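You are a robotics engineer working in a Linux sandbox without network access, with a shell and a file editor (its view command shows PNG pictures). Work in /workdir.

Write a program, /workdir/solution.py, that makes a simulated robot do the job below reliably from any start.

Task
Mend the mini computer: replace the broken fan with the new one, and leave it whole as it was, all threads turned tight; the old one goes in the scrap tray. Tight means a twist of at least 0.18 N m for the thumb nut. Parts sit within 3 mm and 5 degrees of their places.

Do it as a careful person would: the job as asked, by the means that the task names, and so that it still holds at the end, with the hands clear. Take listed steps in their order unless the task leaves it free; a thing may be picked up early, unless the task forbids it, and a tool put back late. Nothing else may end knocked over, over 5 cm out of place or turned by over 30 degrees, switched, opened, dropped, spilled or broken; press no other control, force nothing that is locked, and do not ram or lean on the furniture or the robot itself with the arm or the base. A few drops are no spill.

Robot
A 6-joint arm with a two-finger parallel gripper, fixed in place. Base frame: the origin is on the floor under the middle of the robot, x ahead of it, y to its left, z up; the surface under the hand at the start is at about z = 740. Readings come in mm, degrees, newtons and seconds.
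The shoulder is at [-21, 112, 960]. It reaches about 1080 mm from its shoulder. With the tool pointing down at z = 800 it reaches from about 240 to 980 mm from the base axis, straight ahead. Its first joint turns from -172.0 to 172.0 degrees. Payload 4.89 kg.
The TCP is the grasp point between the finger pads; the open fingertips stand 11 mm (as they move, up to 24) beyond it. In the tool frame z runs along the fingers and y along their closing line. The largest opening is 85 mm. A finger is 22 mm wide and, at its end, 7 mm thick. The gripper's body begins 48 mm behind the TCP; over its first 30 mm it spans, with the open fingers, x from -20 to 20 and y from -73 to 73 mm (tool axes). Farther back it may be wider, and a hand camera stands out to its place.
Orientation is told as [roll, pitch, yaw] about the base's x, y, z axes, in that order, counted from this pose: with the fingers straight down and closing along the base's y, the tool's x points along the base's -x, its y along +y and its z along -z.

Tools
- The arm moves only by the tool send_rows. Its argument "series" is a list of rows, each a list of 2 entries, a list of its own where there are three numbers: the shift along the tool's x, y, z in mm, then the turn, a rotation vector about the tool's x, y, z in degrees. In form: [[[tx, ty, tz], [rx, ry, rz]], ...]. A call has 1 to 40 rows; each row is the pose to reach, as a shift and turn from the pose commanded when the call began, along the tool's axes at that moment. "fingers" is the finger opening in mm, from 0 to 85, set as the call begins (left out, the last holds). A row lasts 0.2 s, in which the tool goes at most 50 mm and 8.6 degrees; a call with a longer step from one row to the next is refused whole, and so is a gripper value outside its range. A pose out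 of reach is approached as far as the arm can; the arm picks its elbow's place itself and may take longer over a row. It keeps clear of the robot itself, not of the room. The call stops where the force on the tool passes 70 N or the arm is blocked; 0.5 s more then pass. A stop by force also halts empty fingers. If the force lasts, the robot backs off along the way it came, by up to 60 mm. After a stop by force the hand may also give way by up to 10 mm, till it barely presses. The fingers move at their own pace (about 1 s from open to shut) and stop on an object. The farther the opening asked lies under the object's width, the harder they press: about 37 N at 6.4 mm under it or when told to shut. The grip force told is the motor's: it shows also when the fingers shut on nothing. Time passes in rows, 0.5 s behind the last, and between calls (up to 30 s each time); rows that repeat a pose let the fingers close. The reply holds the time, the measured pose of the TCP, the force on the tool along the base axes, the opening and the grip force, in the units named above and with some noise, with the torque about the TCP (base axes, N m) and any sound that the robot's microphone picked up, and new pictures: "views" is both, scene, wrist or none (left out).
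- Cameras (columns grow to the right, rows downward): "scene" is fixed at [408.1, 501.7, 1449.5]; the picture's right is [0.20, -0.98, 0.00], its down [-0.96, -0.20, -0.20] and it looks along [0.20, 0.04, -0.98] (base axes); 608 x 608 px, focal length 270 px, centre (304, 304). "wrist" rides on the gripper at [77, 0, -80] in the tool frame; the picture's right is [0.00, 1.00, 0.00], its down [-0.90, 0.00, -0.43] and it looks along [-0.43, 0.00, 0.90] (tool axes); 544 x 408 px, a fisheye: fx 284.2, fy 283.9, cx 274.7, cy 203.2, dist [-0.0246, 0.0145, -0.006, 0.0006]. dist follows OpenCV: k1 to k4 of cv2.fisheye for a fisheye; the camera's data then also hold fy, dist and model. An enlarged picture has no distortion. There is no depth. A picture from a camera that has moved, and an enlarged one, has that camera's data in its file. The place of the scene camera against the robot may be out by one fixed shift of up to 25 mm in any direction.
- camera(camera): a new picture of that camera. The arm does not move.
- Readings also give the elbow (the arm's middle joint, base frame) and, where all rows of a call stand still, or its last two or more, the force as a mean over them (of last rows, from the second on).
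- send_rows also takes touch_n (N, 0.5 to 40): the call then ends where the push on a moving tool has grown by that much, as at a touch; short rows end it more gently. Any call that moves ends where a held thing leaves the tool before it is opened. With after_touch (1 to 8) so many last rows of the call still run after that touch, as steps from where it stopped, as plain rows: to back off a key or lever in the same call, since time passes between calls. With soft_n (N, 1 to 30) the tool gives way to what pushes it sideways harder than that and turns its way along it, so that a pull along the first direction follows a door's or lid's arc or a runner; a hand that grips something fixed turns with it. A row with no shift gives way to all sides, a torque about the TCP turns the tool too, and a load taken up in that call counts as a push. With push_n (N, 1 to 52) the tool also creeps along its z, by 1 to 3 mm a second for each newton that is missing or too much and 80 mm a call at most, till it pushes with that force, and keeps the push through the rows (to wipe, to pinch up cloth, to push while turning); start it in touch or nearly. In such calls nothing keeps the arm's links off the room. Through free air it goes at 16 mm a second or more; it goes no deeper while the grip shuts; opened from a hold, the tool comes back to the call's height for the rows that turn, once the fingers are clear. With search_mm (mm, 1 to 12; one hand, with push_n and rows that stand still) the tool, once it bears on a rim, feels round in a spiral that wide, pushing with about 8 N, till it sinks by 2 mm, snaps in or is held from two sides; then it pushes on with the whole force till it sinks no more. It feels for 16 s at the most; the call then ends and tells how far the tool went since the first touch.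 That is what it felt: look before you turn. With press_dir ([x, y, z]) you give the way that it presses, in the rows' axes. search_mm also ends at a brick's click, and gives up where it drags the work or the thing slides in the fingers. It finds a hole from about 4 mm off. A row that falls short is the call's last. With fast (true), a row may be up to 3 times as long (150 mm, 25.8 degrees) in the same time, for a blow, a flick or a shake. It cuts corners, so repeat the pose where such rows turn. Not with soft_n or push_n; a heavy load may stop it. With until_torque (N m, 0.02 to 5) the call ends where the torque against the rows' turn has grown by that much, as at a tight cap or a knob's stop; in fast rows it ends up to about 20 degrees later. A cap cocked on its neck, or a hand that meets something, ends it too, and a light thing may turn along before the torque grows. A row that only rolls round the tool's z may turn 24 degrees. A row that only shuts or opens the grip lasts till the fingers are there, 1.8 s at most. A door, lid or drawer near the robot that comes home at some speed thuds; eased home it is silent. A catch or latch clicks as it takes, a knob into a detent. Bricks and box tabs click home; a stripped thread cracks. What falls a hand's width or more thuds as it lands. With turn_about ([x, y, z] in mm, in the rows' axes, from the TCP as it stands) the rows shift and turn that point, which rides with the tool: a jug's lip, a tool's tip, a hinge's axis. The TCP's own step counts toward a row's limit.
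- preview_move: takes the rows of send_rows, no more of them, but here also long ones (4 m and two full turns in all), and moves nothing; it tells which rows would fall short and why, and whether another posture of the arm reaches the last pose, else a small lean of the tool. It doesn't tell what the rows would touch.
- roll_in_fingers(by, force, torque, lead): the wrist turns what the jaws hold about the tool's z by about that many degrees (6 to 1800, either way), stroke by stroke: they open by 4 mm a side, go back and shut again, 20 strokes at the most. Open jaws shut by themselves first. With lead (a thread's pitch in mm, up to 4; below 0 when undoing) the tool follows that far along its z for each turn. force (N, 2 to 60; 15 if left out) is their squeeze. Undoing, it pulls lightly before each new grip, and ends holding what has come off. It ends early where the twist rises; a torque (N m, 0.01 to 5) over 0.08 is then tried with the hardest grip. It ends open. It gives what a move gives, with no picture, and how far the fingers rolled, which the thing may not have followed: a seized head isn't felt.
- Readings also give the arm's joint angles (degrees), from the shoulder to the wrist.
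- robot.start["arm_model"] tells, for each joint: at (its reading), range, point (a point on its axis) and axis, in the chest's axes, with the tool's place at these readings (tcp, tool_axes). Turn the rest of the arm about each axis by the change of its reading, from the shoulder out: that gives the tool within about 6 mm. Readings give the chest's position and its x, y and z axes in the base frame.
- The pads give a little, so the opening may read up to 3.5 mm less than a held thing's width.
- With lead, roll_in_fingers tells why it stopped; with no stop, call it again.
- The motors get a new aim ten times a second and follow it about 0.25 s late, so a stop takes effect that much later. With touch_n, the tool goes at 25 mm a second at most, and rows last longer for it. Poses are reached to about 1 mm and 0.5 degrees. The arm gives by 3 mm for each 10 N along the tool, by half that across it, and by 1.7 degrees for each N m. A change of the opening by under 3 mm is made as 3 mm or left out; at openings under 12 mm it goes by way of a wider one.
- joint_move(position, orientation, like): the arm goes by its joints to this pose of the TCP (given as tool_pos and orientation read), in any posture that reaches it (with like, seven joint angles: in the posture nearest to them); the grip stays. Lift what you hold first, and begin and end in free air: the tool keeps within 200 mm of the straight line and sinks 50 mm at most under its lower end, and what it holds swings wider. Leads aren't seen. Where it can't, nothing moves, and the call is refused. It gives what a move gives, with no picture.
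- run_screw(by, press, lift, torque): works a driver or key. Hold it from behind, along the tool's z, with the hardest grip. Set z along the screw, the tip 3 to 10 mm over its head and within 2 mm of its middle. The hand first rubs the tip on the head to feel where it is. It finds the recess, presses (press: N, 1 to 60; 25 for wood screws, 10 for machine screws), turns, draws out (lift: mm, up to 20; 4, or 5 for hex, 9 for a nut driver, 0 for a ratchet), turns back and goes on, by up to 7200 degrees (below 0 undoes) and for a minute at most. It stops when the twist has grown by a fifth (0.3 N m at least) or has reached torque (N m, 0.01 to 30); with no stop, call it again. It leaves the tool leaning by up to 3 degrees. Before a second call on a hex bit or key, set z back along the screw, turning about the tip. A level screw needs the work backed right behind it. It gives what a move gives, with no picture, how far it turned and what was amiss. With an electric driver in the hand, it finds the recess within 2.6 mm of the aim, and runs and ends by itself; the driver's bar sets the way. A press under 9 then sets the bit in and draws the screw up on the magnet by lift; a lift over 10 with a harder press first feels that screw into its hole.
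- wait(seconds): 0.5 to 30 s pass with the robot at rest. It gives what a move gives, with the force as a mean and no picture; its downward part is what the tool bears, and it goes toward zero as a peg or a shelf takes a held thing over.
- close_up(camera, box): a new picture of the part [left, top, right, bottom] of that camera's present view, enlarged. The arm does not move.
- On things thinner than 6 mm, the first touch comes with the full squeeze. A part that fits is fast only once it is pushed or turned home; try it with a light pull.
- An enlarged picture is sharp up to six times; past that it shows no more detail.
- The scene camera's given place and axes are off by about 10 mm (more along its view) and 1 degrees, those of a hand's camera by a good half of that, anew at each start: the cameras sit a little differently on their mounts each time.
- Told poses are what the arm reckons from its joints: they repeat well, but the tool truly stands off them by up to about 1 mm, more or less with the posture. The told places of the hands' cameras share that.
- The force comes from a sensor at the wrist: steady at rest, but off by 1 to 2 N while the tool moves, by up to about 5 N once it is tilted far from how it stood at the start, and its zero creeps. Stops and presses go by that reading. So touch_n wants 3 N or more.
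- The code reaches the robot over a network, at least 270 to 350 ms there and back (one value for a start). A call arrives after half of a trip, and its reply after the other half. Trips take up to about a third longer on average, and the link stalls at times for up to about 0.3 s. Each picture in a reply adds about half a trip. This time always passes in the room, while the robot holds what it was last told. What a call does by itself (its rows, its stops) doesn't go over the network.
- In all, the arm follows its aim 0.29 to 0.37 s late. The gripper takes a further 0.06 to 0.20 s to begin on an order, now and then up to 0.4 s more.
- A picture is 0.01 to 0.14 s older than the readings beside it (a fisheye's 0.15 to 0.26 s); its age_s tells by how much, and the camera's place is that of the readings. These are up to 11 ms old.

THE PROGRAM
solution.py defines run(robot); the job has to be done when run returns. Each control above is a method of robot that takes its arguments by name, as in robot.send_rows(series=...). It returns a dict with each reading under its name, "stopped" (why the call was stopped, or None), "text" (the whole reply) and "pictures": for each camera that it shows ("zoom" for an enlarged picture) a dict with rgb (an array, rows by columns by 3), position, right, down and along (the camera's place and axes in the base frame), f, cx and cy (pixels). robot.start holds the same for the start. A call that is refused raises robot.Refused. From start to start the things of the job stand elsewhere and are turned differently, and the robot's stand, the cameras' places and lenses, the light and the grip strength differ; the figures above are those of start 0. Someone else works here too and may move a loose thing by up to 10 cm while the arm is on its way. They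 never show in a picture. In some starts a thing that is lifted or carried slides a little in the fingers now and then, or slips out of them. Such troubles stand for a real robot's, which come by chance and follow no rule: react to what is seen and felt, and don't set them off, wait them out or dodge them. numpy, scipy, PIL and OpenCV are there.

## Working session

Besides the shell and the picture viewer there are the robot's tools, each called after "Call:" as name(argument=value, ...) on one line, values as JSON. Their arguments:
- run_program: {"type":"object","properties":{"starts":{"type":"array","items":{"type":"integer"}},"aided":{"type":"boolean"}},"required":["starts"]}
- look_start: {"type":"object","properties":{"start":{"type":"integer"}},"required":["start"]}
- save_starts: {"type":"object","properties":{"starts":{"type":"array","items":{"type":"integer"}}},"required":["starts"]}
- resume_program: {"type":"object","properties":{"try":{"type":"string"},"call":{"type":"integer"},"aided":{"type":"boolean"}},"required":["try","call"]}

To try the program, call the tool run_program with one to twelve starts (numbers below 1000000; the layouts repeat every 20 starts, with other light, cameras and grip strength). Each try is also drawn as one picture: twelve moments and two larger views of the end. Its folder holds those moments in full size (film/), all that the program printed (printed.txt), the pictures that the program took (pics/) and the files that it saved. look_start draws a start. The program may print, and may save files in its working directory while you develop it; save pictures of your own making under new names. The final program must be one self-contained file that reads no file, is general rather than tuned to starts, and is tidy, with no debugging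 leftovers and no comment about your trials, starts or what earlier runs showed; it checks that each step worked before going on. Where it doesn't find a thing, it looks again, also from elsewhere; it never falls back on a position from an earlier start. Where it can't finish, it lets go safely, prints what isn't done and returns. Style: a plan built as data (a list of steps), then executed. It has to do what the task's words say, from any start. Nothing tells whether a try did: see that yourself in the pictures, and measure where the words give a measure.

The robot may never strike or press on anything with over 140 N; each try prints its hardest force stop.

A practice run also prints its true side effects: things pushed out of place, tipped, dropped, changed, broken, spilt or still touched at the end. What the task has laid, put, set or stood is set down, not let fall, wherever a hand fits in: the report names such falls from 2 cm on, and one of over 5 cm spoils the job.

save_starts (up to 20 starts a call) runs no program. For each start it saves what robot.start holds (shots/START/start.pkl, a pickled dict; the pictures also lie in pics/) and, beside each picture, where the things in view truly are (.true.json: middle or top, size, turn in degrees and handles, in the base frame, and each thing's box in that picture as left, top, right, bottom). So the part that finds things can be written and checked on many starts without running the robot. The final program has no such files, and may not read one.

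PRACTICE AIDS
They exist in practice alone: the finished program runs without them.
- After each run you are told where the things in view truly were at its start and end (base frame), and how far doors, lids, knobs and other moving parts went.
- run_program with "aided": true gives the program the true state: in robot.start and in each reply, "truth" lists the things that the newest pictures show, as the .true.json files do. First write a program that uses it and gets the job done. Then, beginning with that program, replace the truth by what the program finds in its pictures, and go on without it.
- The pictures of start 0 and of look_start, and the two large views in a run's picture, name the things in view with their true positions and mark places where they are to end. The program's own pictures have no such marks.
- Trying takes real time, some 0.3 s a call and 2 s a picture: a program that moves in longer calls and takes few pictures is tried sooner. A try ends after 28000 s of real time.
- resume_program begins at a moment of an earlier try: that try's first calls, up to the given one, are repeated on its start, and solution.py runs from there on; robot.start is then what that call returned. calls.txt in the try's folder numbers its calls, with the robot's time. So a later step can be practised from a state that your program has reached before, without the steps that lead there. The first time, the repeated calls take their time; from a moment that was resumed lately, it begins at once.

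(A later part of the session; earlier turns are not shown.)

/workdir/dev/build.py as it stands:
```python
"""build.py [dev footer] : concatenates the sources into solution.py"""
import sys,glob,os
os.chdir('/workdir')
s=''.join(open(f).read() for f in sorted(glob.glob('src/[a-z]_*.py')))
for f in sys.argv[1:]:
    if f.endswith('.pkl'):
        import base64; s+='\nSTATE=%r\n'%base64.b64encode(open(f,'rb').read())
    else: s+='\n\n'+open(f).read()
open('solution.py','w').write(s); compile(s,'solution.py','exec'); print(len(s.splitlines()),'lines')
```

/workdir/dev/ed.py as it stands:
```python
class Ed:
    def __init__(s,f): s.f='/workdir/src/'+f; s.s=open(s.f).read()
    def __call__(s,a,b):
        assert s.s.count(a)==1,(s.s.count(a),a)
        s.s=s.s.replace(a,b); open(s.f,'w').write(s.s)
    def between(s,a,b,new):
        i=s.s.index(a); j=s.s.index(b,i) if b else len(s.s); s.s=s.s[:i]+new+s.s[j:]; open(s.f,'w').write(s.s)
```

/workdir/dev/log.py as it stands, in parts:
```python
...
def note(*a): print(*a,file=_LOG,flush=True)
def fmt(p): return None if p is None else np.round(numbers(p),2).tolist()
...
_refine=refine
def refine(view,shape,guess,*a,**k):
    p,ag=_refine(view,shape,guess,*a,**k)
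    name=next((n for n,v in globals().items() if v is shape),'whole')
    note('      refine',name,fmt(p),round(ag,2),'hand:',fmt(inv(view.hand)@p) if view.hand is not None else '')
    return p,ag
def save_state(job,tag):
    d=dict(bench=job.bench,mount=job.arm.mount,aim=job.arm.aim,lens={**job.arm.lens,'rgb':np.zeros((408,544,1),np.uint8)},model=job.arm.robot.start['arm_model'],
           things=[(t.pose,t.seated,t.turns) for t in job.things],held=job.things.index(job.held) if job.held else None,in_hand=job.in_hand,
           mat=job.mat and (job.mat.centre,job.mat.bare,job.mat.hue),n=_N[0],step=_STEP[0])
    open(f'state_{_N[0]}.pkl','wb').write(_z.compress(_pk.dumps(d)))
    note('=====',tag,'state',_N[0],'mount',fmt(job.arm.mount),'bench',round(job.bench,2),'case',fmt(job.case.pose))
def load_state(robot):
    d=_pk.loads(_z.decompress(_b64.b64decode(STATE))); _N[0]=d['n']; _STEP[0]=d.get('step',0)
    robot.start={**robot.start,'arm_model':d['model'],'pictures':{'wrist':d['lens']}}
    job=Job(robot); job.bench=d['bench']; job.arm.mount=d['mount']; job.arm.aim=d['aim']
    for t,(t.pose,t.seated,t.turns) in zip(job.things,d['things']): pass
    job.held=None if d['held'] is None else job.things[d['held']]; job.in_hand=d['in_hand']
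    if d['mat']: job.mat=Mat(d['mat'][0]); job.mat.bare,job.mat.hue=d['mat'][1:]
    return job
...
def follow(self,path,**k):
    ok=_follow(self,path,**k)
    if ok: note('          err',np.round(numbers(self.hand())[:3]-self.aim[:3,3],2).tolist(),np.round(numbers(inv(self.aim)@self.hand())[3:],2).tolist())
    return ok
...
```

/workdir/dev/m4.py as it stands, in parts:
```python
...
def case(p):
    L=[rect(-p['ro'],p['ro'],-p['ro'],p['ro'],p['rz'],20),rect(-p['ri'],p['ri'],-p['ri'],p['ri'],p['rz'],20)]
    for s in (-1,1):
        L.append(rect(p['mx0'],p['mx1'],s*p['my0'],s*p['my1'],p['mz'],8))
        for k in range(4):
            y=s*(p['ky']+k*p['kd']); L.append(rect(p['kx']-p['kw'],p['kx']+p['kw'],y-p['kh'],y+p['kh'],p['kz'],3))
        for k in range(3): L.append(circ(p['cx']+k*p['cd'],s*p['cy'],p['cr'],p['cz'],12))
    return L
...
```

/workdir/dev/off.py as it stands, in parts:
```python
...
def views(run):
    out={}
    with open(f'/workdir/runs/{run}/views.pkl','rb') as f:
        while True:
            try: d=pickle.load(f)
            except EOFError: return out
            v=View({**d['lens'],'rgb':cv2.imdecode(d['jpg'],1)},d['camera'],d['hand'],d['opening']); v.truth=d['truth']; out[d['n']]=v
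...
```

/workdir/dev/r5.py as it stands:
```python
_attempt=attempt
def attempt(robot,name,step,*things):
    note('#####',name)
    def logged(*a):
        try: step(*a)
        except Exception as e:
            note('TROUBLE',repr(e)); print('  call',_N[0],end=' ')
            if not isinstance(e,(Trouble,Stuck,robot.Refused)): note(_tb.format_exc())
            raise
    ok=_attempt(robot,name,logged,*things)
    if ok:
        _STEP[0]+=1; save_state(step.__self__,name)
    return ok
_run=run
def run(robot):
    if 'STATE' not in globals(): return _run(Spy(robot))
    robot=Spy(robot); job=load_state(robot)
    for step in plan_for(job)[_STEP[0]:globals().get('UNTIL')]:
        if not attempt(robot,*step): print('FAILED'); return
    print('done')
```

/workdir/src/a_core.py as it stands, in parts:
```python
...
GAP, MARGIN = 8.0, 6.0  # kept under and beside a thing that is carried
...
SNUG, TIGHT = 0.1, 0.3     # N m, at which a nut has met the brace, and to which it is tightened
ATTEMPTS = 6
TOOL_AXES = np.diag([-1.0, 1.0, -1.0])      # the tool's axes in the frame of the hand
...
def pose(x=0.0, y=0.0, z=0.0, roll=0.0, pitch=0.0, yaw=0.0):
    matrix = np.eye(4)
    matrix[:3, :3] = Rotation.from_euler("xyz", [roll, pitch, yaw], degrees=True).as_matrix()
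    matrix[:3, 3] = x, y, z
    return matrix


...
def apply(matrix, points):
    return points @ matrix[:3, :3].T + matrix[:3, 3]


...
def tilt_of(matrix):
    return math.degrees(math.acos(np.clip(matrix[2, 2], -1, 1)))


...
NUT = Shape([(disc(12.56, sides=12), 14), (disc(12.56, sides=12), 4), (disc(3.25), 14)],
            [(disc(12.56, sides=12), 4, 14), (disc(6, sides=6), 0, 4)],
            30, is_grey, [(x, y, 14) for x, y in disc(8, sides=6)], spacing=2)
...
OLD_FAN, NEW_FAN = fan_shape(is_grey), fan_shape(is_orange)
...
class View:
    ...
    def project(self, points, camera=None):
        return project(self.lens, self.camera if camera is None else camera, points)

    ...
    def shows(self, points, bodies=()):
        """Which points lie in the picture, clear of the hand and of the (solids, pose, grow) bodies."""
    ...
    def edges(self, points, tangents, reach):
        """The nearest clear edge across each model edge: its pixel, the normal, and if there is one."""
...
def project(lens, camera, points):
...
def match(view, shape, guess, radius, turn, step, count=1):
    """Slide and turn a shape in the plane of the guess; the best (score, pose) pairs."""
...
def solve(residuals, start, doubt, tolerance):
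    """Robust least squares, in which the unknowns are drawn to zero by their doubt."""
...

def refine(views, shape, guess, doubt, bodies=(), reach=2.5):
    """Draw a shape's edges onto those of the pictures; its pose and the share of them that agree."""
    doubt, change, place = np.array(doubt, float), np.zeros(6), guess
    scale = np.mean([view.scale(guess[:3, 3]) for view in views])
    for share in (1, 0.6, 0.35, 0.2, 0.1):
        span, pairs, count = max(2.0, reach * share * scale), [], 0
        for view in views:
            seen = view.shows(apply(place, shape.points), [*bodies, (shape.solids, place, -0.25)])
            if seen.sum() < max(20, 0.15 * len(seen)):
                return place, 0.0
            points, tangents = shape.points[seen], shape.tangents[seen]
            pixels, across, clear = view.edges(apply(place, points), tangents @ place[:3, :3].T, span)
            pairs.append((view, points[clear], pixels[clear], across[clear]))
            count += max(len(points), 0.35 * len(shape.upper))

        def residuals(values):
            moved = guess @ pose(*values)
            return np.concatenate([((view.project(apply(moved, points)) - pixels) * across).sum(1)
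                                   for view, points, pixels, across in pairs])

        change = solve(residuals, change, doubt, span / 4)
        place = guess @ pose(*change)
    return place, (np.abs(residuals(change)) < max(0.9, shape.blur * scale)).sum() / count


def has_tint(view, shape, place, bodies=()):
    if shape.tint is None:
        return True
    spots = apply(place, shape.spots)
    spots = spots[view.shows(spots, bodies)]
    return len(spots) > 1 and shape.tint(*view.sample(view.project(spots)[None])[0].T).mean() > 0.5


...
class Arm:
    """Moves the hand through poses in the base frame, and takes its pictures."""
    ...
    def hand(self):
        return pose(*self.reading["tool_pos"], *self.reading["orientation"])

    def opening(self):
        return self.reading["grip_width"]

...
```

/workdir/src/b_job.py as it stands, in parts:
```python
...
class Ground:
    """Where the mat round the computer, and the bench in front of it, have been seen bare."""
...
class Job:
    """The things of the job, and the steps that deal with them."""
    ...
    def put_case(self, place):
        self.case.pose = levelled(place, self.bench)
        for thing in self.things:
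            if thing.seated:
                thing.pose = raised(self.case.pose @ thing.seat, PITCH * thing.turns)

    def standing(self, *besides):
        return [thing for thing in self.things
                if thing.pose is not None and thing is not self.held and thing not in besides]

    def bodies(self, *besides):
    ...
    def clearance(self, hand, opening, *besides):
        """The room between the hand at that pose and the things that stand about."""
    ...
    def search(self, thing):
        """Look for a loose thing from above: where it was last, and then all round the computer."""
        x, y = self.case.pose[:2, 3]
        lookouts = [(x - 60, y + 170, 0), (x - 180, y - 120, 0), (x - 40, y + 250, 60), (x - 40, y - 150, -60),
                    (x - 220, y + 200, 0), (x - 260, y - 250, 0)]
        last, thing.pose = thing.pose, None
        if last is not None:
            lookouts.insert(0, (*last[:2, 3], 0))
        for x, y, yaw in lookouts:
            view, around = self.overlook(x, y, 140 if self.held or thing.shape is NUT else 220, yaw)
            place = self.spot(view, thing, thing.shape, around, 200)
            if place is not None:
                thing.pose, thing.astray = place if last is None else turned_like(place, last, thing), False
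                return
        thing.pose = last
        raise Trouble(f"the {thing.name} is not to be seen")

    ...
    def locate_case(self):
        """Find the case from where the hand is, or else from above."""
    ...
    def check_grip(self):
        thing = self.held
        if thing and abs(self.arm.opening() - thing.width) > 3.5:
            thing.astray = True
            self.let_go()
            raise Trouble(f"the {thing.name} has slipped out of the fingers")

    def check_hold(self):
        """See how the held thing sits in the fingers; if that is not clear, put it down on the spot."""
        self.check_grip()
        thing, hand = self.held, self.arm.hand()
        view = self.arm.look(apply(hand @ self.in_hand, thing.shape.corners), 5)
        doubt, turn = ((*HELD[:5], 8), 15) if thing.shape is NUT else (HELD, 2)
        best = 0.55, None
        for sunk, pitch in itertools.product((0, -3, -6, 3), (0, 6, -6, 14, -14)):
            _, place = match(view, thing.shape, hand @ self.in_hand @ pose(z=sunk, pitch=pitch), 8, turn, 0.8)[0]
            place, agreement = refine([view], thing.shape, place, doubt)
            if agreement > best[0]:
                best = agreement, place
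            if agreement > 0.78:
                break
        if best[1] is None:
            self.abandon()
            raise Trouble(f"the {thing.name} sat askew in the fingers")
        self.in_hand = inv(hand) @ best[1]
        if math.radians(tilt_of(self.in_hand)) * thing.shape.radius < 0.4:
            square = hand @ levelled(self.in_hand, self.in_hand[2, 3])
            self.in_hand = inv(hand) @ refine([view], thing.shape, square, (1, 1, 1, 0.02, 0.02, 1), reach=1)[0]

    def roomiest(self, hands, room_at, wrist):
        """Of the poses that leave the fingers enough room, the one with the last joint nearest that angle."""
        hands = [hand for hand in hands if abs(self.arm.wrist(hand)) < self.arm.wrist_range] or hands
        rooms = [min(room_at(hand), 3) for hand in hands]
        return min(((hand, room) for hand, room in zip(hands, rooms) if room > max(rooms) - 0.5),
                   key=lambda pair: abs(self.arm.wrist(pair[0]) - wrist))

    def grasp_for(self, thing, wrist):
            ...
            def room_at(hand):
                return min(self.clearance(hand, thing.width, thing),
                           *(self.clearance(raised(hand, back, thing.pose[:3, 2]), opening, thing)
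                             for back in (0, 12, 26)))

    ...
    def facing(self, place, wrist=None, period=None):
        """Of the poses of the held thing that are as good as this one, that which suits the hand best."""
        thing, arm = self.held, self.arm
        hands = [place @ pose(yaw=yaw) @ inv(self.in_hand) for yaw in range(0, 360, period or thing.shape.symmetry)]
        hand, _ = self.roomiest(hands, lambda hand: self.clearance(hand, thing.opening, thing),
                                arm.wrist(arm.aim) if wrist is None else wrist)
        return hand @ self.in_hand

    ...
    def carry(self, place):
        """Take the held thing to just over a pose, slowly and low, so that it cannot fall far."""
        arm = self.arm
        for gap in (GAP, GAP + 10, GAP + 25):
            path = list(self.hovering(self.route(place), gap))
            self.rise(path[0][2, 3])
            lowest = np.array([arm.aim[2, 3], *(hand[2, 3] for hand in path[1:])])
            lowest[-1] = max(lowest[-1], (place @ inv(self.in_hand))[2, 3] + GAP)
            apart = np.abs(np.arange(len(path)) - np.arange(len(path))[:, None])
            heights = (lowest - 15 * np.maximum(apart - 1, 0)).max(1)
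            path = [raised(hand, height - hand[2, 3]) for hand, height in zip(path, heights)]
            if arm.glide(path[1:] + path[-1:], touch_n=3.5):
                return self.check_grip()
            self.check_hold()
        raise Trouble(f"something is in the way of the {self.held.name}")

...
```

```bash
cd /workdir && cat > /tmp/e.py <<'E'
import sys,re; sys.path.insert(0,'/workdir/dev')
from ed import Ed
e=Ed('b_job.py')
e('''        if thing and abs(self.arm.opening() - thing.width) > 3.5:''','''        if thing and (abs(self.arm.opening() - thing.width) > 3.5 or self.arm.reading["gripper_force"] < 5):''')
e('itertools.product((0, -3, -6, 3), (0, 6','itertools.product((0, -3, -6, -9, 3), (0, 6')
e('''            lowest[-1] = max(lowest[-1], (place @ inv(self.in_hand))[2, 3] + GAP)
''','''            near = [norm((hand - path[-1])[:2, 3]) < 50 for hand in path]
            lowest[near] = np.maximum(lowest[near], (place @ inv(self.in_hand))[2, 3] + GAP)
''')
e('rooms = [min(room_at(hand), 3) for hand in hands]','rooms = [room_at(hand) for hand in hands]')
e('return min(self.clearance(hand, thing.width, thing),','return min(3, self.clearance(hand, thing.width, thing),')
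e('lambda hand: self.clearance(hand, thing.opening, thing),','lambda hand: min(6, self.clearance(hand, thing.opening, thing)),')
e('''            if thing.seated:
                self.locate_case()
            else:
                thing.astray = True
''','''            if thing.seated:
                self.locate_case()
            elif tilt_of(thing.pose) < 0.1:
                self.search(thing)
            else:
                thing.astray = True
''')
e('''        thing.pose = last
''','''        thing.pose, thing.astray = last, last is not None
''')
e=Ed('a_core.py')
e('ATTEMPTS = 6','ATTEMPTS = 8')
e.between('def refine(','def has_tint','''def refine(views, shape, guess, doubt, bodies=(), reach=2.5):
    """Draw a shape's edges onto those of the pictures; its pose and the share of them that agree.

    The share is marked down unless some of the edges along it and some across it agree.
    """
    doubt, change, place = np.array(doubt, float), np.zeros(6), guess
    scale = np.mean([view.scale(guess[:3, 3]) for view in views])
    for share in (1, 0.6, 0.35, 0.2, 0.1):
        span, found = max(2.0, reach * share * scale), []
        for view in views:
            seen = view.shows(apply(place, shape.points), [*bodies, (shape.solids, place, -0.25)])
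            if seen.sum() < max(20, 0.15 * len(seen)):
                return place, 0.0
            found.append((view, seen, *view.edges(apply(place, shape.points[seen]),
                                                  shape.tangents[seen] @ place[:3, :3].T, span)))

        def residuals(values):
            points = apply(guess @ pose(*values), shape.points)
            return np.concatenate([np.where(clear, ((view.project(points[seen]) - pixels) * across).sum(1), 1e3)
                                   for view, seen, pixels, across, clear in found])

        change = solve(residuals, change, doubt, span / 4)
        place = guess @ pose(*change)
    agree = np.abs(residuals(change)) < max(0.9, shape.blur * scale)
    along = np.concatenate([np.abs(shape.tangents[seen, 0]) > 0.7 for _, seen, *_ in found])
    return place, min(agree.sum() / max(len(agree), 0.35 * len(shape.upper) * len(views)),
                      *(0.25 + agree[part].sum() / max(part.sum(), 1) for part in (along, ~along)))


''')
E
python3 /tmp/e.py; cat > /tmp/a.py <<'E'
import sys,re; sys.path.insert(0,'/workdir/dev')
import off; from off import *
from multiprocessing import Pool
def one(run):
    V=views(run); n=0; out=[]
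    for l in open(f'/workdir/runs/{run}/log.txt'):
        m=re.match(r' *(\d+) t',l)
        if m: n=int(m[1])
        m=re.match(r' +refine (\w+) (\[.*?\]) ([\d.]+) hand: (\[.*\])',l)
        if m and m[1] in('BRACE','TRAY','CADDY') and (float(m[3])>0.55 or m[1]=='TRAY' and float(m[3])>0.48 and 'dist' not in V[n].lens) and n in V:
            sh=getattr(off,m[1]); p=pose(*eval(m[2])); h=eval(m[4])
            if m[1]!='BRACE' and not(m[1]=='TRAY' and 'dist' not in V[n].lens): continue
            b=[(OLD_FAN.solids,V[n].hand@pose(z=-26),1.5)] if m[1]=='TRAY' else []
            _,a=refine([V[n]],sh,p,(1,1,1,.5,.5,1),b,reach=1)
            w=[round(refine([V[n]],sh,p@pose(x=d),(3,.7,3,1.5,5,2),b)[1],2) for d in(-25,25)]
            out.append((run,n,m[1],'held' if h[2]>-40 else 'far',float(m[3]),round(a,2),w))
    return out
R=sum(Pool(4).map(one,[f'020_start{k}' for k in(7,9,10,12,13,14,15,16)]),[])
for k in (('BRACE','held'),('BRACE','far'),('TRAY','far')):
    r=[x for x in R if x[2:4]==k]; print(k,len(r),'old',np.percentile([x[4] for x in r],[0,10,50]),'new',np.percentile([x[5] for x in r],[0,10,50]),'wrong',np.percentile([x[6] for x in r],[50,90,100]))
E
OMP_NUM_THREADS=1 python3 /tmp/a.py; nproc
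```

```text
('BRACE', 'held') 34 old [0.57  0.776 0.875] new [0.58 0.8  0.89] wrong [0.25 0.39 0.54]
('BRACE', 'far') 16 old [0.78  0.835 0.945] new [0.8  0.82 0.87] wrong [0.25 0.25 0.25]
('TRAY', 'far') 10 old [0.5   0.518 0.625] new [0.63  0.711 0.915] wrong [0.25  0.276 0.38 ]
2
```

```bash
cd /workdir && python3 - <<'E'
s=open('dev/log.py').read()
s=s.replace('''def refine(view,shape,guess,*a,**k):
    p,ag=_refine(view,shape,guess,*a,**k)''','''def refine(views,shape,guess,*a,**k):
    p,ag=_refine(views,shape,guess,*a,**k); view=views[0]
    if len(views)>1 and ag<0.5: return p,ag''')
s=s.replace("things=[(t.pose,t.seated,t.turns) for t in job.things]","things=[(t.pose,t.seated,t.turns,t.astray) for t in job.things]")
s=s.replace("mat=job.mat and (job.mat.centre,job.mat.bare,job.mat.hue)","mat=job.ground and (job.ground.centre,job.ground.bare,job.ground.hues)")
s=s.replace("for t,(t.pose,t.seated,t.turns) in","for t,(t.pose,t.seated,t.turns,t.astray) in")
s=s.replace("job.mat=Mat(d['mat'][0]); job.mat.bare,job.mat.hue=d['mat'][1:]","job.ground=Ground(d['mat'][0]); job.ground.bare,job.ground.hues=d['mat'][1:]")
s+='''
_fa=Job.find_astray
def find_astray(self,thing):
    import time
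    save_state(self,'astray '+thing.name); t=time.process_time()
    try: _fa(self,thing)
    finally: note('ASTRAY',thing.name,fmt(thing.pose),'tilt',round(tilt_of(thing.pose),1),'centre',np.round(apply(thing.pose,np.array([0,0,thing.shape.height/2])),1),'cpu',round(time.process_time()-t,1))
Job.find_astray=find_astray
'''
open('dev/log.py','w').write(s)
open('dev/drop.py','w').write('''
# ---- development: let go on purpose, to exercise the recovery
import random as _rnd
_DROPPED=set(); _carry=Job.carry; _glide=Arm.glide; _JOB=[None]
def carry(self,place):
    _JOB[0]=self; return _carry(self,place)
Job.carry=carry
def glide(self,path,**k):
    job=_JOB[0]
    if k.get('touch_n')==3.5 and _STEP[0] not in _DROPPED and len(path)>15:
        _DROPPED.add(_STEP[0])
        if _rnd.random()<(P_NUT if job.held.shape is NUT else P_DROP):
            n=_rnd.randrange(min(len(path),45)) if _rnd.random()<0.6 else _rnd.randrange(len(path))
            if not _glide(self,path[:n+1],**k): return False
            note('DROP',job.held.name,'row',n,'of',len(path),fmt(inv(job.case.pose)@self.hand()@job.in_hand)); print('drop',job.held.name,n,len(path),'call',_N[0])
            self.follow([self.aim],fingers=job.held.width+6); self.follow([self.aim],fingers=job.held.width-10)
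            return False
    return _glide(self,path,**k)
Arm.glide=glide
P_DROP,P_NUT=0.6,0.0
''')
E
python3 dev/build.py dev/log.py dev/r5.py
```

```text
1409 lines
```

Call:
run_program(starts=[17,18], aided=true)

```text
start 17: the program ran to its end; ended at 1074 s after 421 calls; force stops 0; side effects: none; picture: runs/021_start17/film.png
truly, at the start (base frame, mm): new fan middle [571.0, 546.0, 747.0], turned 129.0 degrees; drive caddy middle [638.0, 350.0, 783.0], turned -90.0 degrees; red brace middle [638.0, 350.0, 792.0], turned -90.0 degrees; blue air duct middle [661.0, 350.0, 767.0], turned -90.0 degrees; thumb nut middle [638.0, 418.0, 803.0], turned -90.0 degrees; thumb nut middle [638.0, 282.0, 803.0], turned -90.0 degrees; scrap tray top [708.0, 580.0, 744.0], turned -90.0 degrees; new display panel middle [628.0, -105.0, 765.0], turned 0.0 degrees; open computer case middle [638.0, 350.0, 772.0], turned -90.0 degrees
truly, at the end (base frame, mm): drive caddy middle [638.0, 350.0, 783.0], turned -90.0 degrees; red brace middle [638.0, 350.0, 792.0], turned -89.0 degrees; blue air duct middle [660.0, 350.0, 767.0], turned -89.0 degrees; thumb nut middle [637.0, 418.0, 803.0], turned -167.0 degrees; thumb nut middle [638.0, 282.0, 803.0], turned -171.0 degrees; broken fan middle [709.0, 579.0, 751.0], turned -89.0 degrees; scrap tray top [708.0, 580.0, 744.0], turned -90.0 degrees; open computer case middle [637.0, 350.0, 772.0], turned -89.0 degrees; scrap tray middle [708.0, 580.0, 755.0], turned -90.0 degrees
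The right thumb nut is tightened to 0.35 N m.
The left thumb nut is tightened to 0.31 N m.
The computer is mended.

start 18: the program ran to its end; ended at 1073 s after 418 calls; force stops 0; side effects: none; picture: runs/021_start18/film.png
truly, at the start (base frame, mm): new fan middle [472.0, 412.0, 747.0], turned -49.0 degrees; drive caddy middle [638.0, 200.0, 783.0], turned -90.0 degrees; red brace middle [638.0, 200.0, 792.0], turned -90.0 degrees; blue air duct middle [661.0, 200.0, 767.0], turned -90.0 degrees; thumb nut middle [638.0, 268.0, 803.0], turned -90.0 degrees; thumb nut middle [638.0, 132.0, 803.0], turned -90.0 degrees; scrap tray top [629.0, 459.0, 744.0], turned 76.0 degrees; open computer case middle [638.0, 200.0, 772.0], turned -90.0 degrees; new display panel middle [628.0, -255.0, 765.0], turned 0.0 degrees; mini computer leaflet middle [889.0, 238.0, 873.0], turned -89.0 degrees
truly, at the end (base frame, mm): drive caddy middle [638.0, 201.0, 783.0], turned -90.0 degrees; red brace middle [637.0, 201.0, 792.0], turned -90.0 degrees; blue air duct middle [660.0, 201.0, 767.0], turned -90.0 degrees; thumb nut middle [637.0, 269.0, 803.0], turned 171.0 degrees; thumb nut middle [638.0, 133.0, 803.0], turned -142.0 degrees; broken fan middle [629.0, 459.0, 751.0], turned -104.0 degrees; scrap tray top [629.0, 459.0, 744.0], turned 76.0 degrees; open computer case middle [637.0, 201.0, 772.0], turned -90.0 degrees; scrap tray middle [629.0, 459.0, 755.0], turned 76.0 degrees
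The right thumb nut is tightened to 0.34 N m.
The left thumb nut is tightened to 0.32 N m.
The computer is mended.
```

```bash
cd /workdir; for r in 021_start17 021_start18; do echo $r; grep "'touch_n': 3.5" runs/$r/log.txt | grep -c stopped; grep -c TROUBLE runs/$r/log.txt; awk '/#####/{s=$0} /refine/{ if (s!~/find|calib/){ if(s!=p){printf "\n%s:",substr(s,7);p=s}; match($0,/\] [0-9.]+ hand/); printf " %s%s",substr($2,1,2),substr($0,RSTART+2,RLENGTH-7)}}' runs/$r/log.txt; echo; done; grep "refine CASE" runs/021_start17/log.txt | awk '{print $3,$4,$8,$9,$13}' | tr '\n' ';'
```

```text
021_start17
0
0

take off the right thumb nut: CA0.96 NU0.99 NU0.99 NU0.99 NU0.99
take off the left thumb nut: CA0.97 NU0.99 NU1.0 NU1.0 NU0.97
take off the brace: CA0.93 BR0.96 BR0.82 BR0.89
take off the drive caddy: CA0.93 CA0.85 CA0.97 CA0.82
take off the air duct: CA0.98 DU0.93 DU1.0 DU1.0 DU1.0
put the broken fan in the scrap tray: CA0.97 OL1.0 OL0.83 OL0.8 TR0.96 OL0.91
fit the new fan: NE0.64 NE0.78 NE0.76 NE0.82 CA0.93 NE0.81 CA0.92 NE0.66
fit the air duct: DU1.0 DU1.0 CA0.99 DU0.99 CA0.97 DU0.91
fit the drive caddy: CA0.82 CA0.87 CA0.92 CA0.95 CA0.92 CA0.93 CA0.86
fit the brace: BR0.89 BR0.82 CA0.94 BR0.9 CA0.93 BR0.94
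screw on the right thumb nut: NU0.99 NU0.99 NU0.99 CA0.98 NU1.0 NU1.0
screw on the left thumb nut: NU1.0 NU1.0 NU1.0 CA1.0 NU0.96 NU0.96
tighten the right thumb nut: CA0.99 NU0.92
tighten the left thumb nut: CA0.99 NU0.92
021_start18
0
0

take off the right thumb nut: CA0.95 NU0.97 NU1.0 NU1.0 NU0.99
take off the left thumb nut: CA0.85 NU0.99 NU1.0 NU1.0 NU0.99
take off the brace: CA0.9 BR0.92 BR0.93 BR0.9
take off the drive caddy: CA0.93 CA0.93 CA0.88 CA0.9 CA0.67
take off the air duct: CA1.0 DU1.0 DU0.96 DU1.0
put the broken fan in the scrap tray: CA0.94 OL1.0 OL0.82 OL0.81 TR1.0 OL0.64
fit the new fan: NE0.74 NE0.85 NE0.73 CA0.92 NE0.8 CA0.95 NE0.78
fit the air duct: DU1.0 DU0.99 DU0.99 CA0.98 DU0.99 DU0.98 CA1.0 DU0.99
fit the drive caddy: CA0.67 CA0.83 CA0.94 CA0.9 CA0.91 CA0.89
fit the brace: BR0.97 BR0.82 BR0.78 CA0.96 BR0.91 BR0.93 CA0.93 BR0.87
screw on the right thumb nut: NU0.99 NU0.98 NU0.98 CA0.94 NU1.0 NU1.0
screw on the left thumb nut: NU1.0 NU0.99 NU0.99 CA0.94 NU0.94 NU0.94
tighten the right thumb nut: CA0.86 NU0.97
tighten the left thumb nut: CA0.78 NU0.97
[639.27, 349.48, -0.13] 0.96 -116.09,;[638.67, 349.57, 0.0] 0.97 -115.74,;[639.04, 349.44, -0.1] 0.93 -115.61,;[638.49, 349.52, -0.09] 0.93 -116.56,;[638.69, 349.98, -0.04] 0.98 -116.28,;[638.59, 349.87, -0.07] 0.97 -115.98,;[638.61, 349.48, -0.09] 0.93 -68.61,;[638.78, 349.66, -0.08] 0.92 -115.76,;[638.65, 349.66, -0.05] 0.99 -65.56,;[638.63, 349.84, -0.08] 0.97 -114.81,;[638.96, 349.71, -0.08] 0.92 -98.19,;[638.99, 349.49, -0.07] 0.93 -116.09,;[638.8, 349.59, -0.04] 0.94 -98.98,;[638.9, 349.59, -0.06] 0.93 -116.57,;[638.93, 349.66, -0.05] 0.98 -97.94,;[638.96, 349.51, -0.02] 1.0 -98.78,;[638.08, 349.36, 0.5] 0.99 -115.66,;[638.13, 349.48, 0.52] 0.99 -116.13,;
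```

View /workdir/runs/021_start18/film/06_538s.png

```text
The path /workdir/runs/021_start18/film/06_538s.png does not exist. Please provide a valid path.
```

```bash
cd /workdir && python3 dev/build.py dev/log.py dev/drop.py dev/r5.py; ls runs/021_start18/film
```

```text
1431 lines
00_0s.png
01_43s.png
02_69s.png
03_120s.png
04_179s.png
05_234s.png
06_339s.png
07_424s.png
08_601s.png
09_837s.png
10_934s.png
11_1073s.png
```

Call:
run_program(starts=[19,20,21,22,23,24,25,26,27,28,29,30], aided=true)

```text
start 19: the program ran to its end; ended at 214 s after 138 calls; force stops 0; side effects: none; picture: runs/022_start19/film.png
truly, at the start (base frame, mm): new fan middle [550.0, 519.0, 747.0], turned 164.0 degrees; drive caddy middle [638.0, 200.0, 783.0], turned -90.0 degrees; red brace middle [638.0, 200.0, 792.0], turned -90.0 degrees; blue air duct middle [661.0, 200.0, 767.0], turned -90.0 degrees; thumb nut middle [638.0, 268.0, 803.0], turned -90.0 degrees; thumb nut middle [638.0, 132.0, 803.0], turned -90.0 degrees; scrap tray top [614.0, 373.0, 744.0], turned -13.0 degrees
truly, at the end (base frame, mm): new fan middle [550.0, 519.0, 747.0], turned 164.0 degrees; drive caddy middle [638.0, 200.0, 783.0], turned -90.0 degrees; red brace middle [638.0, 200.0, 792.0], turned -90.0 degrees; blue air duct middle [661.0, 200.0, 767.0], turned -90.0 degrees; thumb nut middle [638.0, 268.0, 803.0], turned -90.0 degrees; thumb nut middle [638.0, 132.0, 803.0], turned -90.0 degrees; scrap tray top [614.0, 373.0, 744.0], turned -13.0 degrees; open computer case middle [638.0, 200.0, 772.0], turned -90.0 degrees; scrap tray middle [614.0, 373.0, 755.0], turned -13.0 degrees; mini computer leaflet middle [846.0, 139.0, 873.0], turned -90.0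 degrees
  call 19 Trying to calibrate the camera: the views of the computer are not clear.
  call 36 Trying to calibrate the camera: the views of the computer are not clear.
  call 53 Trying to calibrate the camera: the views of the computer are not clear.
  call 70 Trying to calibrate the camera: the views of the computer are not clear.
  call 87 Trying to calibrate the camera: the views of the computer are not clear.
  call 104 Trying to calibrate the camera: the views of the computer are not clear.
  call 121 Trying to calibrate the camera: the views of the computer are not clear.
  call 138 Trying to calibrate the camera: the views of the computer are not clear.
Not done: calibrate the camera; feel the height of the computer; find the scrap tray and the new fan; take off the right thumb nut; take off the left thumb nut; take off the brace; take off the drive caddy; take off the air duct; put the broken fan in the scrap tray; fit the new fan; fit the air duct; fit the drive caddy; fit the brace; screw on the right thumb nut; screw on the left thumb nut; tighten the right thumb nut; tighten the left thumb nut; take the hand away.

start 20: the program ran to its end; ended at 1161 s after 466 calls; force stops 0; side effects: none; picture: runs/022_start20/film.png
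truly, at the start (base frame, mm): new fan middle [576.0, 429.0, 747.0], turned 66.0 degrees; drive caddy middle [638.0, 250.0, 783.0], turned -90.0 degrees; red brace middle [638.0, 250.0, 792.0], turned -90.0 degrees; blue air duct middle [661.0, 250.0, 767.0], turned -90.0 degrees; thumb nut middle [638.0, 318.0, 803.0], turned -90.0 degrees; thumb nut middle [638.0, 182.0, 803.0], turned -90.0 degrees; scrap tray top [708.0, 480.0, 744.0], turned -90.0 degrees
truly, at the end (base frame, mm): drive caddy middle [638.0, 250.0, 783.0], turned -90.0 degrees; red brace middle [639.0, 250.0, 792.0], turned -90.0 degrees; blue air duct middle [661.0, 250.0, 767.0], turned -90.0 degrees; thumb nut middle [638.0, 318.0, 803.0], turned -173.0 degrees; thumb nut middle [638.0, 182.0, 803.0], turned 98.0 degrees; broken fan middle [708.0, 480.0, 751.0], turned -90.0 degrees; scrap tray top [708.0, 480.0, 744.0], turned -90.0 degrees; open computer case middle [638.0, 250.0, 772.0], turned -90.0 degrees; scrap tray middle [708.0, 480.0, 755.0], turned -90.0 degrees
drop brace 36 113 call 121
  call 125 Trying to take off the brace: the brace has slipped out of the fingers.
drop brace 46 113 call 285
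  call 289 Trying to fit the brace: the brace has slipped out of the fingers.
The right thumb nut is tightened to 0.32 N m.
The left thumb nut is tightened to 0.31 N m.
The computer is mended.

start 21: the program ran to its end; ended at 1255 s after 517 calls; force stops 0; side effects: none; picture: runs/022_start21/film.png
truly, at the start (base frame, mm): new fan middle [576.0, 396.0, 747.0], turned -157.0 degrees; drive caddy middle [738.0, 250.0, 783.0], turned -90.0 degrees; red brace middle [738.0, 250.0, 792.0], turned -90.0 degrees; blue air duct middle [761.0, 250.0, 767.0], turned -90.0 degrees; thumb nut middle [738.0, 318.0, 803.0], turned -90.0 degrees; thumb nut middle [738.0, 182.0, 803.0], turned -90.0 degrees; scrap tray top [808.0, 480.0, 744.0], turned -90.0 degrees; open computer case middle [738.0, 250.0, 772.0], turned -90.0 degrees
truly, at the end (base frame, mm): drive caddy middle [738.0, 250.0, 783.0], turned -90.0 degrees; red brace middle [737.0, 249.0, 792.0], turned -90.0 degrees; blue air duct middle [761.0, 250.0, 767.0], turned -90.0 degrees; thumb nut middle [738.0, 318.0, 803.0], turned 156.0 degrees; thumb nut middle [738.0, 182.0, 803.0], turned -168.0 degrees; broken fan middle [806.0, 481.0, 751.0], turned -90.0 degrees; scrap tray top [808.0, 480.0, 744.0], turned -90.0 degrees; open computer case middle [738.0, 250.0, 772.0], turned -90.0 degrees; scrap tray middle [808.0, 480.0, 755.0], turned -90.0 degrees
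drop drive caddy 63 102 call 137
  call 141 Trying to take off the drive caddy: the drive caddy has slipped out of the fingers.
drop air duct 45 60 call 177
drop broken fan 40 119 call 200
  call 204 Trying to put the broken fan in the scrap tray: the broken fan has slipped out of the fingers.
drop new fan 7 68 call 238
  call 242 Trying to fit the new fan: the new fan has slipped out of the fingers.
drop drive caddy 5 103 call 303
  call 307 Trying to fit the drive caddy: the drive caddy has slipped out of the fingers.
drop brace 35 113 call 345
  call 349 Trying to fit the brace: the brace has slipped out of the fingers.
The right thumb nut is tightened to 0.31 N m.
The left thumb nut is tightened to 0.34 N m.
The computer is mended.

start 22: the program ran to its end; ended at 1257 s after 518 calls; force stops 0; side effects: none; picture: runs/022_start22/film.png
truly, at the start (base frame, mm): new fan middle [732.0, 200.0, 747.0], turned -163.0 degrees; drive caddy middle [688.0, 350.0, 783.0], turned -90.0 degrees; red brace middle [688.0, 350.0, 792.0], turned -90.0 degrees; blue air duct middle [711.0, 350.0, 767.0], turned -90.0 degrees; thumb nut middle [688.0, 418.0, 803.0], turned -90.0 degrees; thumb nut middle [688.0, 282.0, 803.0], turned -90.0 degrees; scrap tray top [530.0, 556.0, 744.0], turned 34.0 degrees; new display panel middle [678.0, -105.0, 765.0], turned 0.0 degrees
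truly, at the end (base frame, mm): drive caddy middle [687.0, 349.0, 783.0], turned -89.0 degrees; red brace middle [687.0, 349.0, 792.0], turned -89.0 degrees; blue air duct middle [710.0, 350.0, 767.0], turned -89.0 degrees; thumb nut middle [686.0, 417.0, 803.0], turned -173.0 degrees; thumb nut middle [687.0, 281.0, 803.0], turned -172.0 degrees; broken fan middle [531.0, 556.0, 751.0], turned 34.0 degrees; scrap tray top [530.0, 556.0, 744.0], turned 34.0 degrees; open computer case middle [687.0, 349.0, 772.0], turned -89.0 degrees; scrap tray middle [530.0, 556.0, 755.0], turned 34.0 degrees; mini computer leaflet middle [909.0, 293.0, 873.0], turned -88.0 degrees
drop air duct 25 116 call 161
drop broken fan 1 92 call 185
  call 189 Trying to put the broken fan in the scrap tray: the broken fan has slipped out of the fingers.
drop new fan 12 100 call 224
  call 228 Trying to fit the new fan: the new fan has slipped out of the fingers.
drop drive caddy 7 103 call 291
  call 295 Trying to fit the drive caddy: the drive caddy has slipped out of the fingers.
drop brace 57 113 call 335
  call 339 Trying to fit the brace: the brace has slipped out of the fingers.
The right thumb nut is tightened to 0.31 N m.
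The left thumb nut is tightened to 0.31 N m.
The computer is mended.

start 23: the program ran to its end; ended at 1259 s after 539 calls; force stops 0; side effects: none; picture: runs/022_start23/film.png
truly, at the start (base frame, mm): new fan middle [650.0, 489.0, 747.0], turned 70.0 degrees; drive caddy middle [738.0, 300.0, 783.0], turned -90.0 degrees; red brace middle [738.0, 300.0, 792.0], turned -90.0 degrees; blue air duct middle [761.0, 300.0, 767.0], turned -90.0 degrees; thumb nut middle [738.0, 368.0, 803.0], turned -90.0 degrees; thumb nut middle [738.0, 232.0, 803.0], turned -90.0 degrees; scrap tray top [808.0, 530.0, 744.0], turned -90.0 degrees
truly, at the end (base frame, mm): drive caddy middle [738.0, 300.0, 783.0], turned -90.0 degrees; red brace middle [737.0, 300.0, 792.0], turned -90.0 degrees; blue air duct middle [760.0, 300.0, 767.0], turned -90.0 degrees; thumb nut middle [738.0, 368.0, 803.0], turned -176.0 degrees; thumb nut middle [737.0, 232.0, 803.0], turned 81.0 degrees; broken fan middle [810.0, 540.0, 751.0], turned -87.0 degrees; scrap tray top [808.0, 530.0, 744.0], turned -90.0 degrees; open computer case middle [738.0, 300.0, 772.0], turned -90.0 degrees; scrap tray middle [808.0, 530.0, 755.0], turned -90.0 degrees
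drop brace 19 113 call 120
  call 124 Trying to take off the brace: the brace has slipped out of the fingers.
  call 181 Trying to take off the air duct: the air duct has slipped out of the fingers.
drop broken fan 9 119 call 215
  call 225 Trying to put the broken fan in the scrap tray: the broken fan has not come down where it should.
  call 231 Trying to put the broken fan in the scrap tray: the broken fan has not come down where it should.
  call 237 Trying to put the broken fan in the scrap tray: the broken fan has not come down where it should.
  call 243 Trying to put the broken fan in the scrap tray: the broken fan has not come down where it should.
  call 249 Trying to put the broken fan in the scrap tray: the broken fan has not come down where it should.
  call 255 Trying to put the broken fan in the scrap tray: the broken fan has not come down where it should.
  call 263 Trying to put the broken fan in the scrap tray: the broken fan has slipped out of the fingers.
drop air duct 3 61 call 300
  call 307 Trying to fit the air duct: the air duct has slipped out of the fingers.
The right thumb nut is tightened to 0.31 N m.
The left thumb nut is tightened to 0.31 N m.
The computer is mended.

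start 24: the program ran to its end; ended at 1107 s after 465 calls; force stops 0; side effects: none; picture: runs/022_start24/film.png
truly, at the start (base frame, mm): new fan middle [647.0, 373.0, 747.0], turned 58.0 degrees; drive caddy middle [738.0, 200.0, 783.0], turned -90.0 degrees; red brace middle [738.0, 200.0, 792.0], turned -90.0 degrees; blue air duct middle [761.0, 200.0, 767.0], turned -90.0 degrees; thumb nut middle [738.0, 268.0, 803.0], turned -90.0 degrees; thumb nut middle [738.0, 132.0, 803.0], turned -90.0 degrees; scrap tray top [808.0, 430.0, 744.0], turned -90.0 degrees; open computer case middle [738.0, 200.0, 772.0], turned -90.0 degrees
truly, at the end (base frame, mm): drive caddy middle [737.0, 201.0, 783.0], turned -90.0 degrees; red brace middle [737.0, 201.0, 792.0], turned -90.0 degrees; blue air duct middle [761.0, 200.0, 767.0], turned -90.0 degrees; thumb nut middle [738.0, 268.0, 803.0], turned 97.0 degrees; thumb nut middle [738.0, 132.0, 803.0], turned -148.0 degrees; broken fan middle [807.0, 430.0, 751.0], turned -90.0 degrees; scrap tray top [808.0, 430.0, 744.0], turned -90.0 degrees; open computer case middle [738.0, 200.0, 772.0], turned -90.0 degrees; scrap tray middle [808.0, 430.0, 755.0], turned -90.0 degrees
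drop drive caddy 64 104 call 142
  call 146 Trying to take off the drive caddy: the drive caddy has slipped out of the fingers.
drop drive caddy 14 104 call 263
  call 267 Trying to fit the drive caddy: the drive caddy has slipped out of the fingers.
The right thumb nut is tightened to 0.31 N m.
The left thumb nut is tightened to 0.30 N m.
The computer is mended.

start 25: the program ran to its end; ended at 1351 s after 563 calls; force stops 0; side effects: none; picture: runs/022_start25/film.png
truly, at the start (base frame, mm): new fan middle [686.0, 451.0, 747.0], turned -114.0 degrees; drive caddy middle [738.0, 300.0, 783.0], turned -90.0 degrees; red brace middle [738.0, 300.0, 792.0], turned -90.0 degrees; blue air duct middle [761.0, 300.0, 767.0], turned -90.0 degrees; thumb nut middle [738.0, 368.0, 803.0], turned -90.0 degrees; thumb nut middle [738.0, 232.0, 803.0], turned -90.0 degrees; scrap tray top [808.0, 530.0, 744.0], turned -90.0 degrees
truly, at the end (base frame, mm): drive caddy middle [738.0, 300.0, 783.0], turned -90.0 degrees; red brace middle [738.0, 300.0, 792.0], turned -90.0 degrees; blue air duct middle [760.0, 300.0, 767.0], turned -90.0 degrees; thumb nut middle [738.0, 368.0, 803.0], turned -173.0 degrees; thumb nut middle [738.0, 232.0, 803.0], turned -168.0 degrees; broken fan middle [809.0, 531.0, 751.0], turned -90.0 degrees; scrap tray top [808.0, 530.0, 744.0], turned -90.0 degrees; open computer case middle [738.0, 300.0, 772.0], turned -90.0 degrees; scrap tray middle [808.0, 530.0, 755.0], turned -90.0 degrees
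drop brace 83 113 call 119
  call 123 Trying to take off the brace: the brace has slipped out of the fingers.
  call 198 Trying to put the broken fan in the scrap tray: the broken fan has slipped out of the fingers.
  call 218 Trying to put the broken fan in the scrap tray: the broken fan has not come down where it should.
drop new fan 9 88 call 239
  call 243 Trying to fit the new fan: the new fan has slipped out of the fingers.
  call 284 Trying to fit the air duct: the air duct has slipped out of the fingers.
  call 320 Trying to fit the drive caddy: the fingers have not closed on the drive caddy.
  call 325 Trying to fit the drive caddy: the drive caddy was not where it had been.
  call 341 Trying to fit the drive caddy: the drive caddy has slipped out of the fingers.
drop brace 79 81 call 379
  call 383 Trying to fit the brace: the brace has slipped out of the fingers.
The right thumb nut is tightened to 0.31 N m.
The left thumb nut is tightened to 0.34 N m.
The computer is mended.

start 26: the program ran to its end; ended at 217 s after 138 calls; force stops 0; side effects: none; picture: runs/022_start26/film.png
truly, at the start (base frame, mm): new fan middle [536.0, 475.0, 747.0], turned 120.0 degrees; drive caddy middle [688.0, 300.0, 783.0], turned -90.0 degrees; red brace middle [688.0, 300.0, 792.0], turned -90.0 degrees; blue air duct middle [711.0, 300.0, 767.0], turned -90.0 degrees; thumb nut middle [688.0, 368.0, 803.0], turned -90.0 degrees; thumb nut middle [688.0, 232.0, 803.0], turned -90.0 degrees; scrap tray top [658.0, 555.0, 744.0], turned -99.0 degrees; open computer case middle [688.0, 300.0, 772.0], turned -90.0 degrees; scrap tray middle [658.0, 555.0, 755.0], turned -99.0 degrees
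truly, at the end (base frame, mm): new fan middle [536.0, 475.0, 747.0], turned 120.0 degrees; drive caddy middle [688.0, 300.0, 783.0], turned -90.0 degrees; red brace middle [688.0, 300.0, 792.0], turned -90.0 degrees; blue air duct middle [711.0, 300.0, 767.0], turned -90.0 degrees; thumb nut middle [688.0, 368.0, 803.0], turned -90.0 degrees; thumb nut middle [688.0, 232.0, 803.0], turned -90.0 degrees; scrap tray top [658.0, 555.0, 744.0], turned -99.0 degrees; open computer case middle [688.0, 300.0, 772.0], turned -90.0 degrees; mini computer leaflet middle [902.0, 183.0, 873.0], turned -89.0 degrees; scrap tray middle [658.0, 555.0, 755.0], turned -99.0 degrees
  call 19 Trying to calibrate the camera: the views of the computer are not clear.
  call 36 Trying to calibrate the camera: the views of the computer are not clear.
  call 53 Trying to calibrate the camera: the views of the computer are not clear.
  call 70 Trying to calibrate the camera: the views of the computer are not clear.
  call 87 Trying to calibrate the camera: the views of the computer are not clear.
  call 104 Trying to calibrate the camera: the views of the computer are not clear.
  call 121 Trying to calibrate the camera: the views of the computer are not clear.
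  call 138 Trying to calibrate the camera: the views of the computer are not clear.
Not done: calibrate the camera; feel the height of the computer; find the scrap tray and the new fan; take off the right thumb nut; take off the left thumb nut; take off the brace; take off the drive caddy; take off the air duct; put the broken fan in the scrap tray; fit the new fan; fit the air duct; fit the drive caddy; fit the brace; screw on the right thumb nut; screw on the left thumb nut; tighten the right thumb nut; tighten the left thumb nut; take the hand away.

start 27: the program ran to its end; ended at 1222 s after 515 calls; force stops 0; side effects: none; picture: runs/022_start27/film.png
truly, at the start (base frame, mm): new fan middle [547.0, 501.0, 747.0], turned 105.0 degrees; drive caddy middle [638.0, 250.0, 783.0], turned -90.0 degrees; red brace middle [638.0, 250.0, 792.0], turned -90.0 degrees; blue air duct middle [661.0, 250.0, 767.0], turned -90.0 degrees; thumb nut middle [638.0, 318.0, 803.0], turned -90.0 degrees; thumb nut middle [638.0, 182.0, 803.0], turned -90.0 degrees; scrap tray top [708.0, 480.0, 744.0], turned -90.0 degrees; new display panel middle [628.0, -205.0, 765.0], turned 0.0 degrees; open computer case middle [638.0, 250.0, 772.0], turned -90.0 degrees
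truly, at the end (base frame, mm): drive caddy middle [638.0, 251.0, 783.0], turned -90.0 degrees; red brace middle [638.0, 251.0, 792.0], turned -90.0 degrees; blue air duct middle [660.0, 250.0, 767.0], turned -90.0 degrees; thumb nut middle [638.0, 318.0, 803.0], turned -170.0 degrees; thumb nut middle [638.0, 182.0, 803.0], turned -167.0 degrees; broken fan middle [710.0, 480.0, 751.0], turned -90.0 degrees; scrap tray top [708.0, 480.0, 744.0], turned -90.0 degrees; open computer case middle [638.0, 250.0, 772.0], turned -90.0 degrees; scrap tray middle [708.0, 480.0, 755.0], turned -90.0 degrees
drop brace 97 113 call 119
  call 123 Trying to take off the brace: the brace has slipped out of the fingers.
drop drive caddy 17 115 call 160
  call 164 Trying to take off the drive caddy: the drive caddy has slipped out of the fingers.
drop air duct 27 61 call 199
drop broken fan 61 119 call 222
  call 226 Trying to put the broken fan in the scrap tray: the broken fan has slipped out of the fingers.
drop new fan 82 92 call 263
drop air duct 31 61 call 288
  call 292 Trying to fit the air duct: the air duct has slipped out of the fingers.
The right thumb nut is tightened to 0.31 N m.
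The left thumb nut is tightened to 0.30 N m.
The computer is mended.

start 28: the program ran to its end; ended at 1416 s after 581 calls; force stops 0; side effects: none; picture: runs/022_start28/film.png
truly, at the start (base frame, mm): new fan middle [524.0, 338.0, 747.0], turned -100.0 degrees; drive caddy middle [638.0, 200.0, 783.0], turned -90.0 degrees; red brace middle [638.0, 200.0, 792.0], turned -90.0 degrees; blue air duct middle [661.0, 200.0, 767.0], turned -90.0 degrees; thumb nut middle [638.0, 268.0, 803.0], turned -90.0 degrees; thumb nut middle [638.0, 132.0, 803.0], turned -90.0 degrees; scrap tray top [708.0, 430.0, 744.0], turned -90.0 degrees; new display panel middle [628.0, -255.0, 765.0], turned 0.0 degrees
truly, at the end (base frame, mm): drive caddy middle [637.0, 201.0, 783.0], turned -90.0 degrees; red brace middle [637.0, 201.0, 792.0], turned -90.0 degrees; blue air duct middle [660.0, 200.0, 767.0], turned -90.0 degrees; thumb nut middle [637.0, 268.0, 803.0], turned -176.0 degrees; thumb nut middle [637.0, 132.0, 803.0], turned -139.0 degrees; broken fan middle [708.0, 430.0, 751.0], turned -90.0 degrees; scrap tray top [708.0, 430.0, 744.0], turned -90.0 degrees; open computer case middle [637.0, 200.0, 772.0], turned -90.0 degrees; scrap tray middle [708.0, 430.0, 755.0], turned -90.0 degrees
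drop brace 30 113 call 115
  call 119 Trying to take off the brace: the brace has slipped out of the fingers.
  call 133 Trying to take off the brace: the brace was not where it had been.
drop drive caddy 15 96 call 170
  call 174 Trying to take off the drive caddy: the drive caddy has slipped out of the fingers.
drop air duct 31 64 call 208
  call 212 Trying to take off the air duct: the air duct has slipped out of the fingers.
drop broken fan 22 119 call 247
  call 251 Trying to put the broken fan in the scrap tray: the broken fan has slipped out of the fingers.
drop new fan 13 65 call 285
  call 289 Trying to fit the new fan: the new fan has slipped out of the fingers.
  call 311 Trying to fit the new fan: the computer is not where it was.
drop air duct 33 74 call 333
drop drive caddy 31 104 call 361
  call 365 Trying to fit the drive caddy: the drive caddy has slipped out of the fingers.
drop brace 36 114 call 402
  call 406 Trying to fit the brace: the brace has slipped out of the fingers.
The right thumb nut is tightened to 0.30 N m.
The left thumb nut is tightened to 0.30 N m.
The computer is mended.

start 29: the program ran to its end; ended at 1240 s after 503 calls; force stops 0; side effects: none; picture: runs/022_start29/film.png
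truly, at the start (base frame, mm): new fan middle [558.0, 451.0, 747.0], turned -140.0 degrees; drive caddy middle [638.0, 300.0, 783.0], turned -90.0 degrees; red brace middle [638.0, 300.0, 792.0], turned -90.0 degrees; blue air duct middle [661.0, 300.0, 767.0], turned -90.0 degrees; thumb nut middle [638.0, 368.0, 803.0], turned -90.0 degrees; thumb nut middle [638.0, 232.0, 803.0], turned -90.0 degrees; scrap tray top [708.0, 530.0, 744.0], turned -90.0 degrees; new display panel middle [628.0, -155.0, 765.0], turned 0.0 degrees
truly, at the end (base frame, mm): drive caddy middle [637.0, 300.0, 783.0], turned -89.0 degrees; red brace middle [637.0, 299.0, 792.0], turned -89.0 degrees; blue air duct middle [660.0, 300.0, 767.0], turned -90.0 degrees; thumb nut middle [637.0, 367.0, 803.0], turned -161.0 degrees; thumb nut middle [638.0, 231.0, 803.0], turned 117.0 degrees; broken fan middle [709.0, 530.0, 751.0], turned -90.0 degrees; scrap tray top [708.0, 530.0, 744.0], turned -90.0 degrees; open computer case middle [637.0, 299.0, 772.0], turned -90.0 degrees; scrap tray middle [708.0, 530.0, 755.0], turned -90.0 degrees
drop brace 28 113 call 123
  call 127 Trying to take off the brace: the brace has slipped out of the fingers.
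drop new fan 25 78 call 220
  call 224 Trying to fit the new fan: the new fan has slipped out of the fingers.
drop drive caddy 32 103 call 285
  call 289 Trying to fit the drive caddy: the drive caddy has slipped out of the fingers.
drop brace 37 113 call 328
  call 332 Trying to fit the brace: the brace has slipped out of the fingers.
The right thumb nut is tightened to 0.31 N m.
The left thumb nut is tightened to 0.32 N m.
The computer is mended.

start 30: the program ran to its end; ended at 1259 s after 515 calls; force stops 0; side effects: none; picture: runs/022_start30/film.png
truly, at the start (base frame, mm): new fan middle [547.0, 451.0, 747.0], turned -69.0 degrees; drive caddy middle [638.0, 250.0, 783.0], turned -90.0 degrees; red brace middle [638.0, 250.0, 792.0], turned -90.0 degrees; blue air duct middle [661.0, 250.0, 767.0], turned -90.0 degrees; thumb nut middle [638.0, 318.0, 803.0], turned -90.0 degrees; scrap tray top [708.0, 480.0, 744.0], turned -90.0 degrees; open computer case middle [638.0, 250.0, 772.0], turned -90.0 degrees; scrap tray middle [708.0, 480.0, 755.0], turned -90.0 degrees
truly, at the end (base frame, mm): drive caddy middle [637.0, 251.0, 783.0], turned -90.0 degrees; red brace middle [637.0, 249.0, 792.0], turned -90.0 degrees; blue air duct middle [660.0, 250.0, 767.0], turned -90.0 degrees; thumb nut middle [637.0, 318.0, 803.0], turned -171.0 degrees; thumb nut middle [637.0, 182.0, 803.0], turned 102.0 degrees; broken fan middle [710.0, 480.0, 751.0], turned -90.0 degrees; scrap tray top [708.0, 480.0, 744.0], turned -90.0 degrees; open computer case middle [637.0, 250.0, 772.0], turned -90.0 degrees; scrap tray middle [708.0, 480.0, 755.0], turned -90.0 degrees
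drop brace 83 113 call 124
  call 128 Trying to take off the brace: the brace has slipped out of the fingers.
drop air duct 38 104 call 184
drop new fan 7 84 call 226
  call 230 Trying to fit the new fan: the new fan has slipped out of the fingers.
drop drive caddy 37 118 call 293
  call 297 Trying to fit the drive caddy: the drive caddy has slipped out of the fingers.
drop brace 39 142 call 335
  call 339 Trying to fit the brace: the brace has slipped out of the fingers.
The right thumb nut is tightened to 0.32 N m.
The left thumb nut is tightened to 0.31 N m.
The computer is mended.
```

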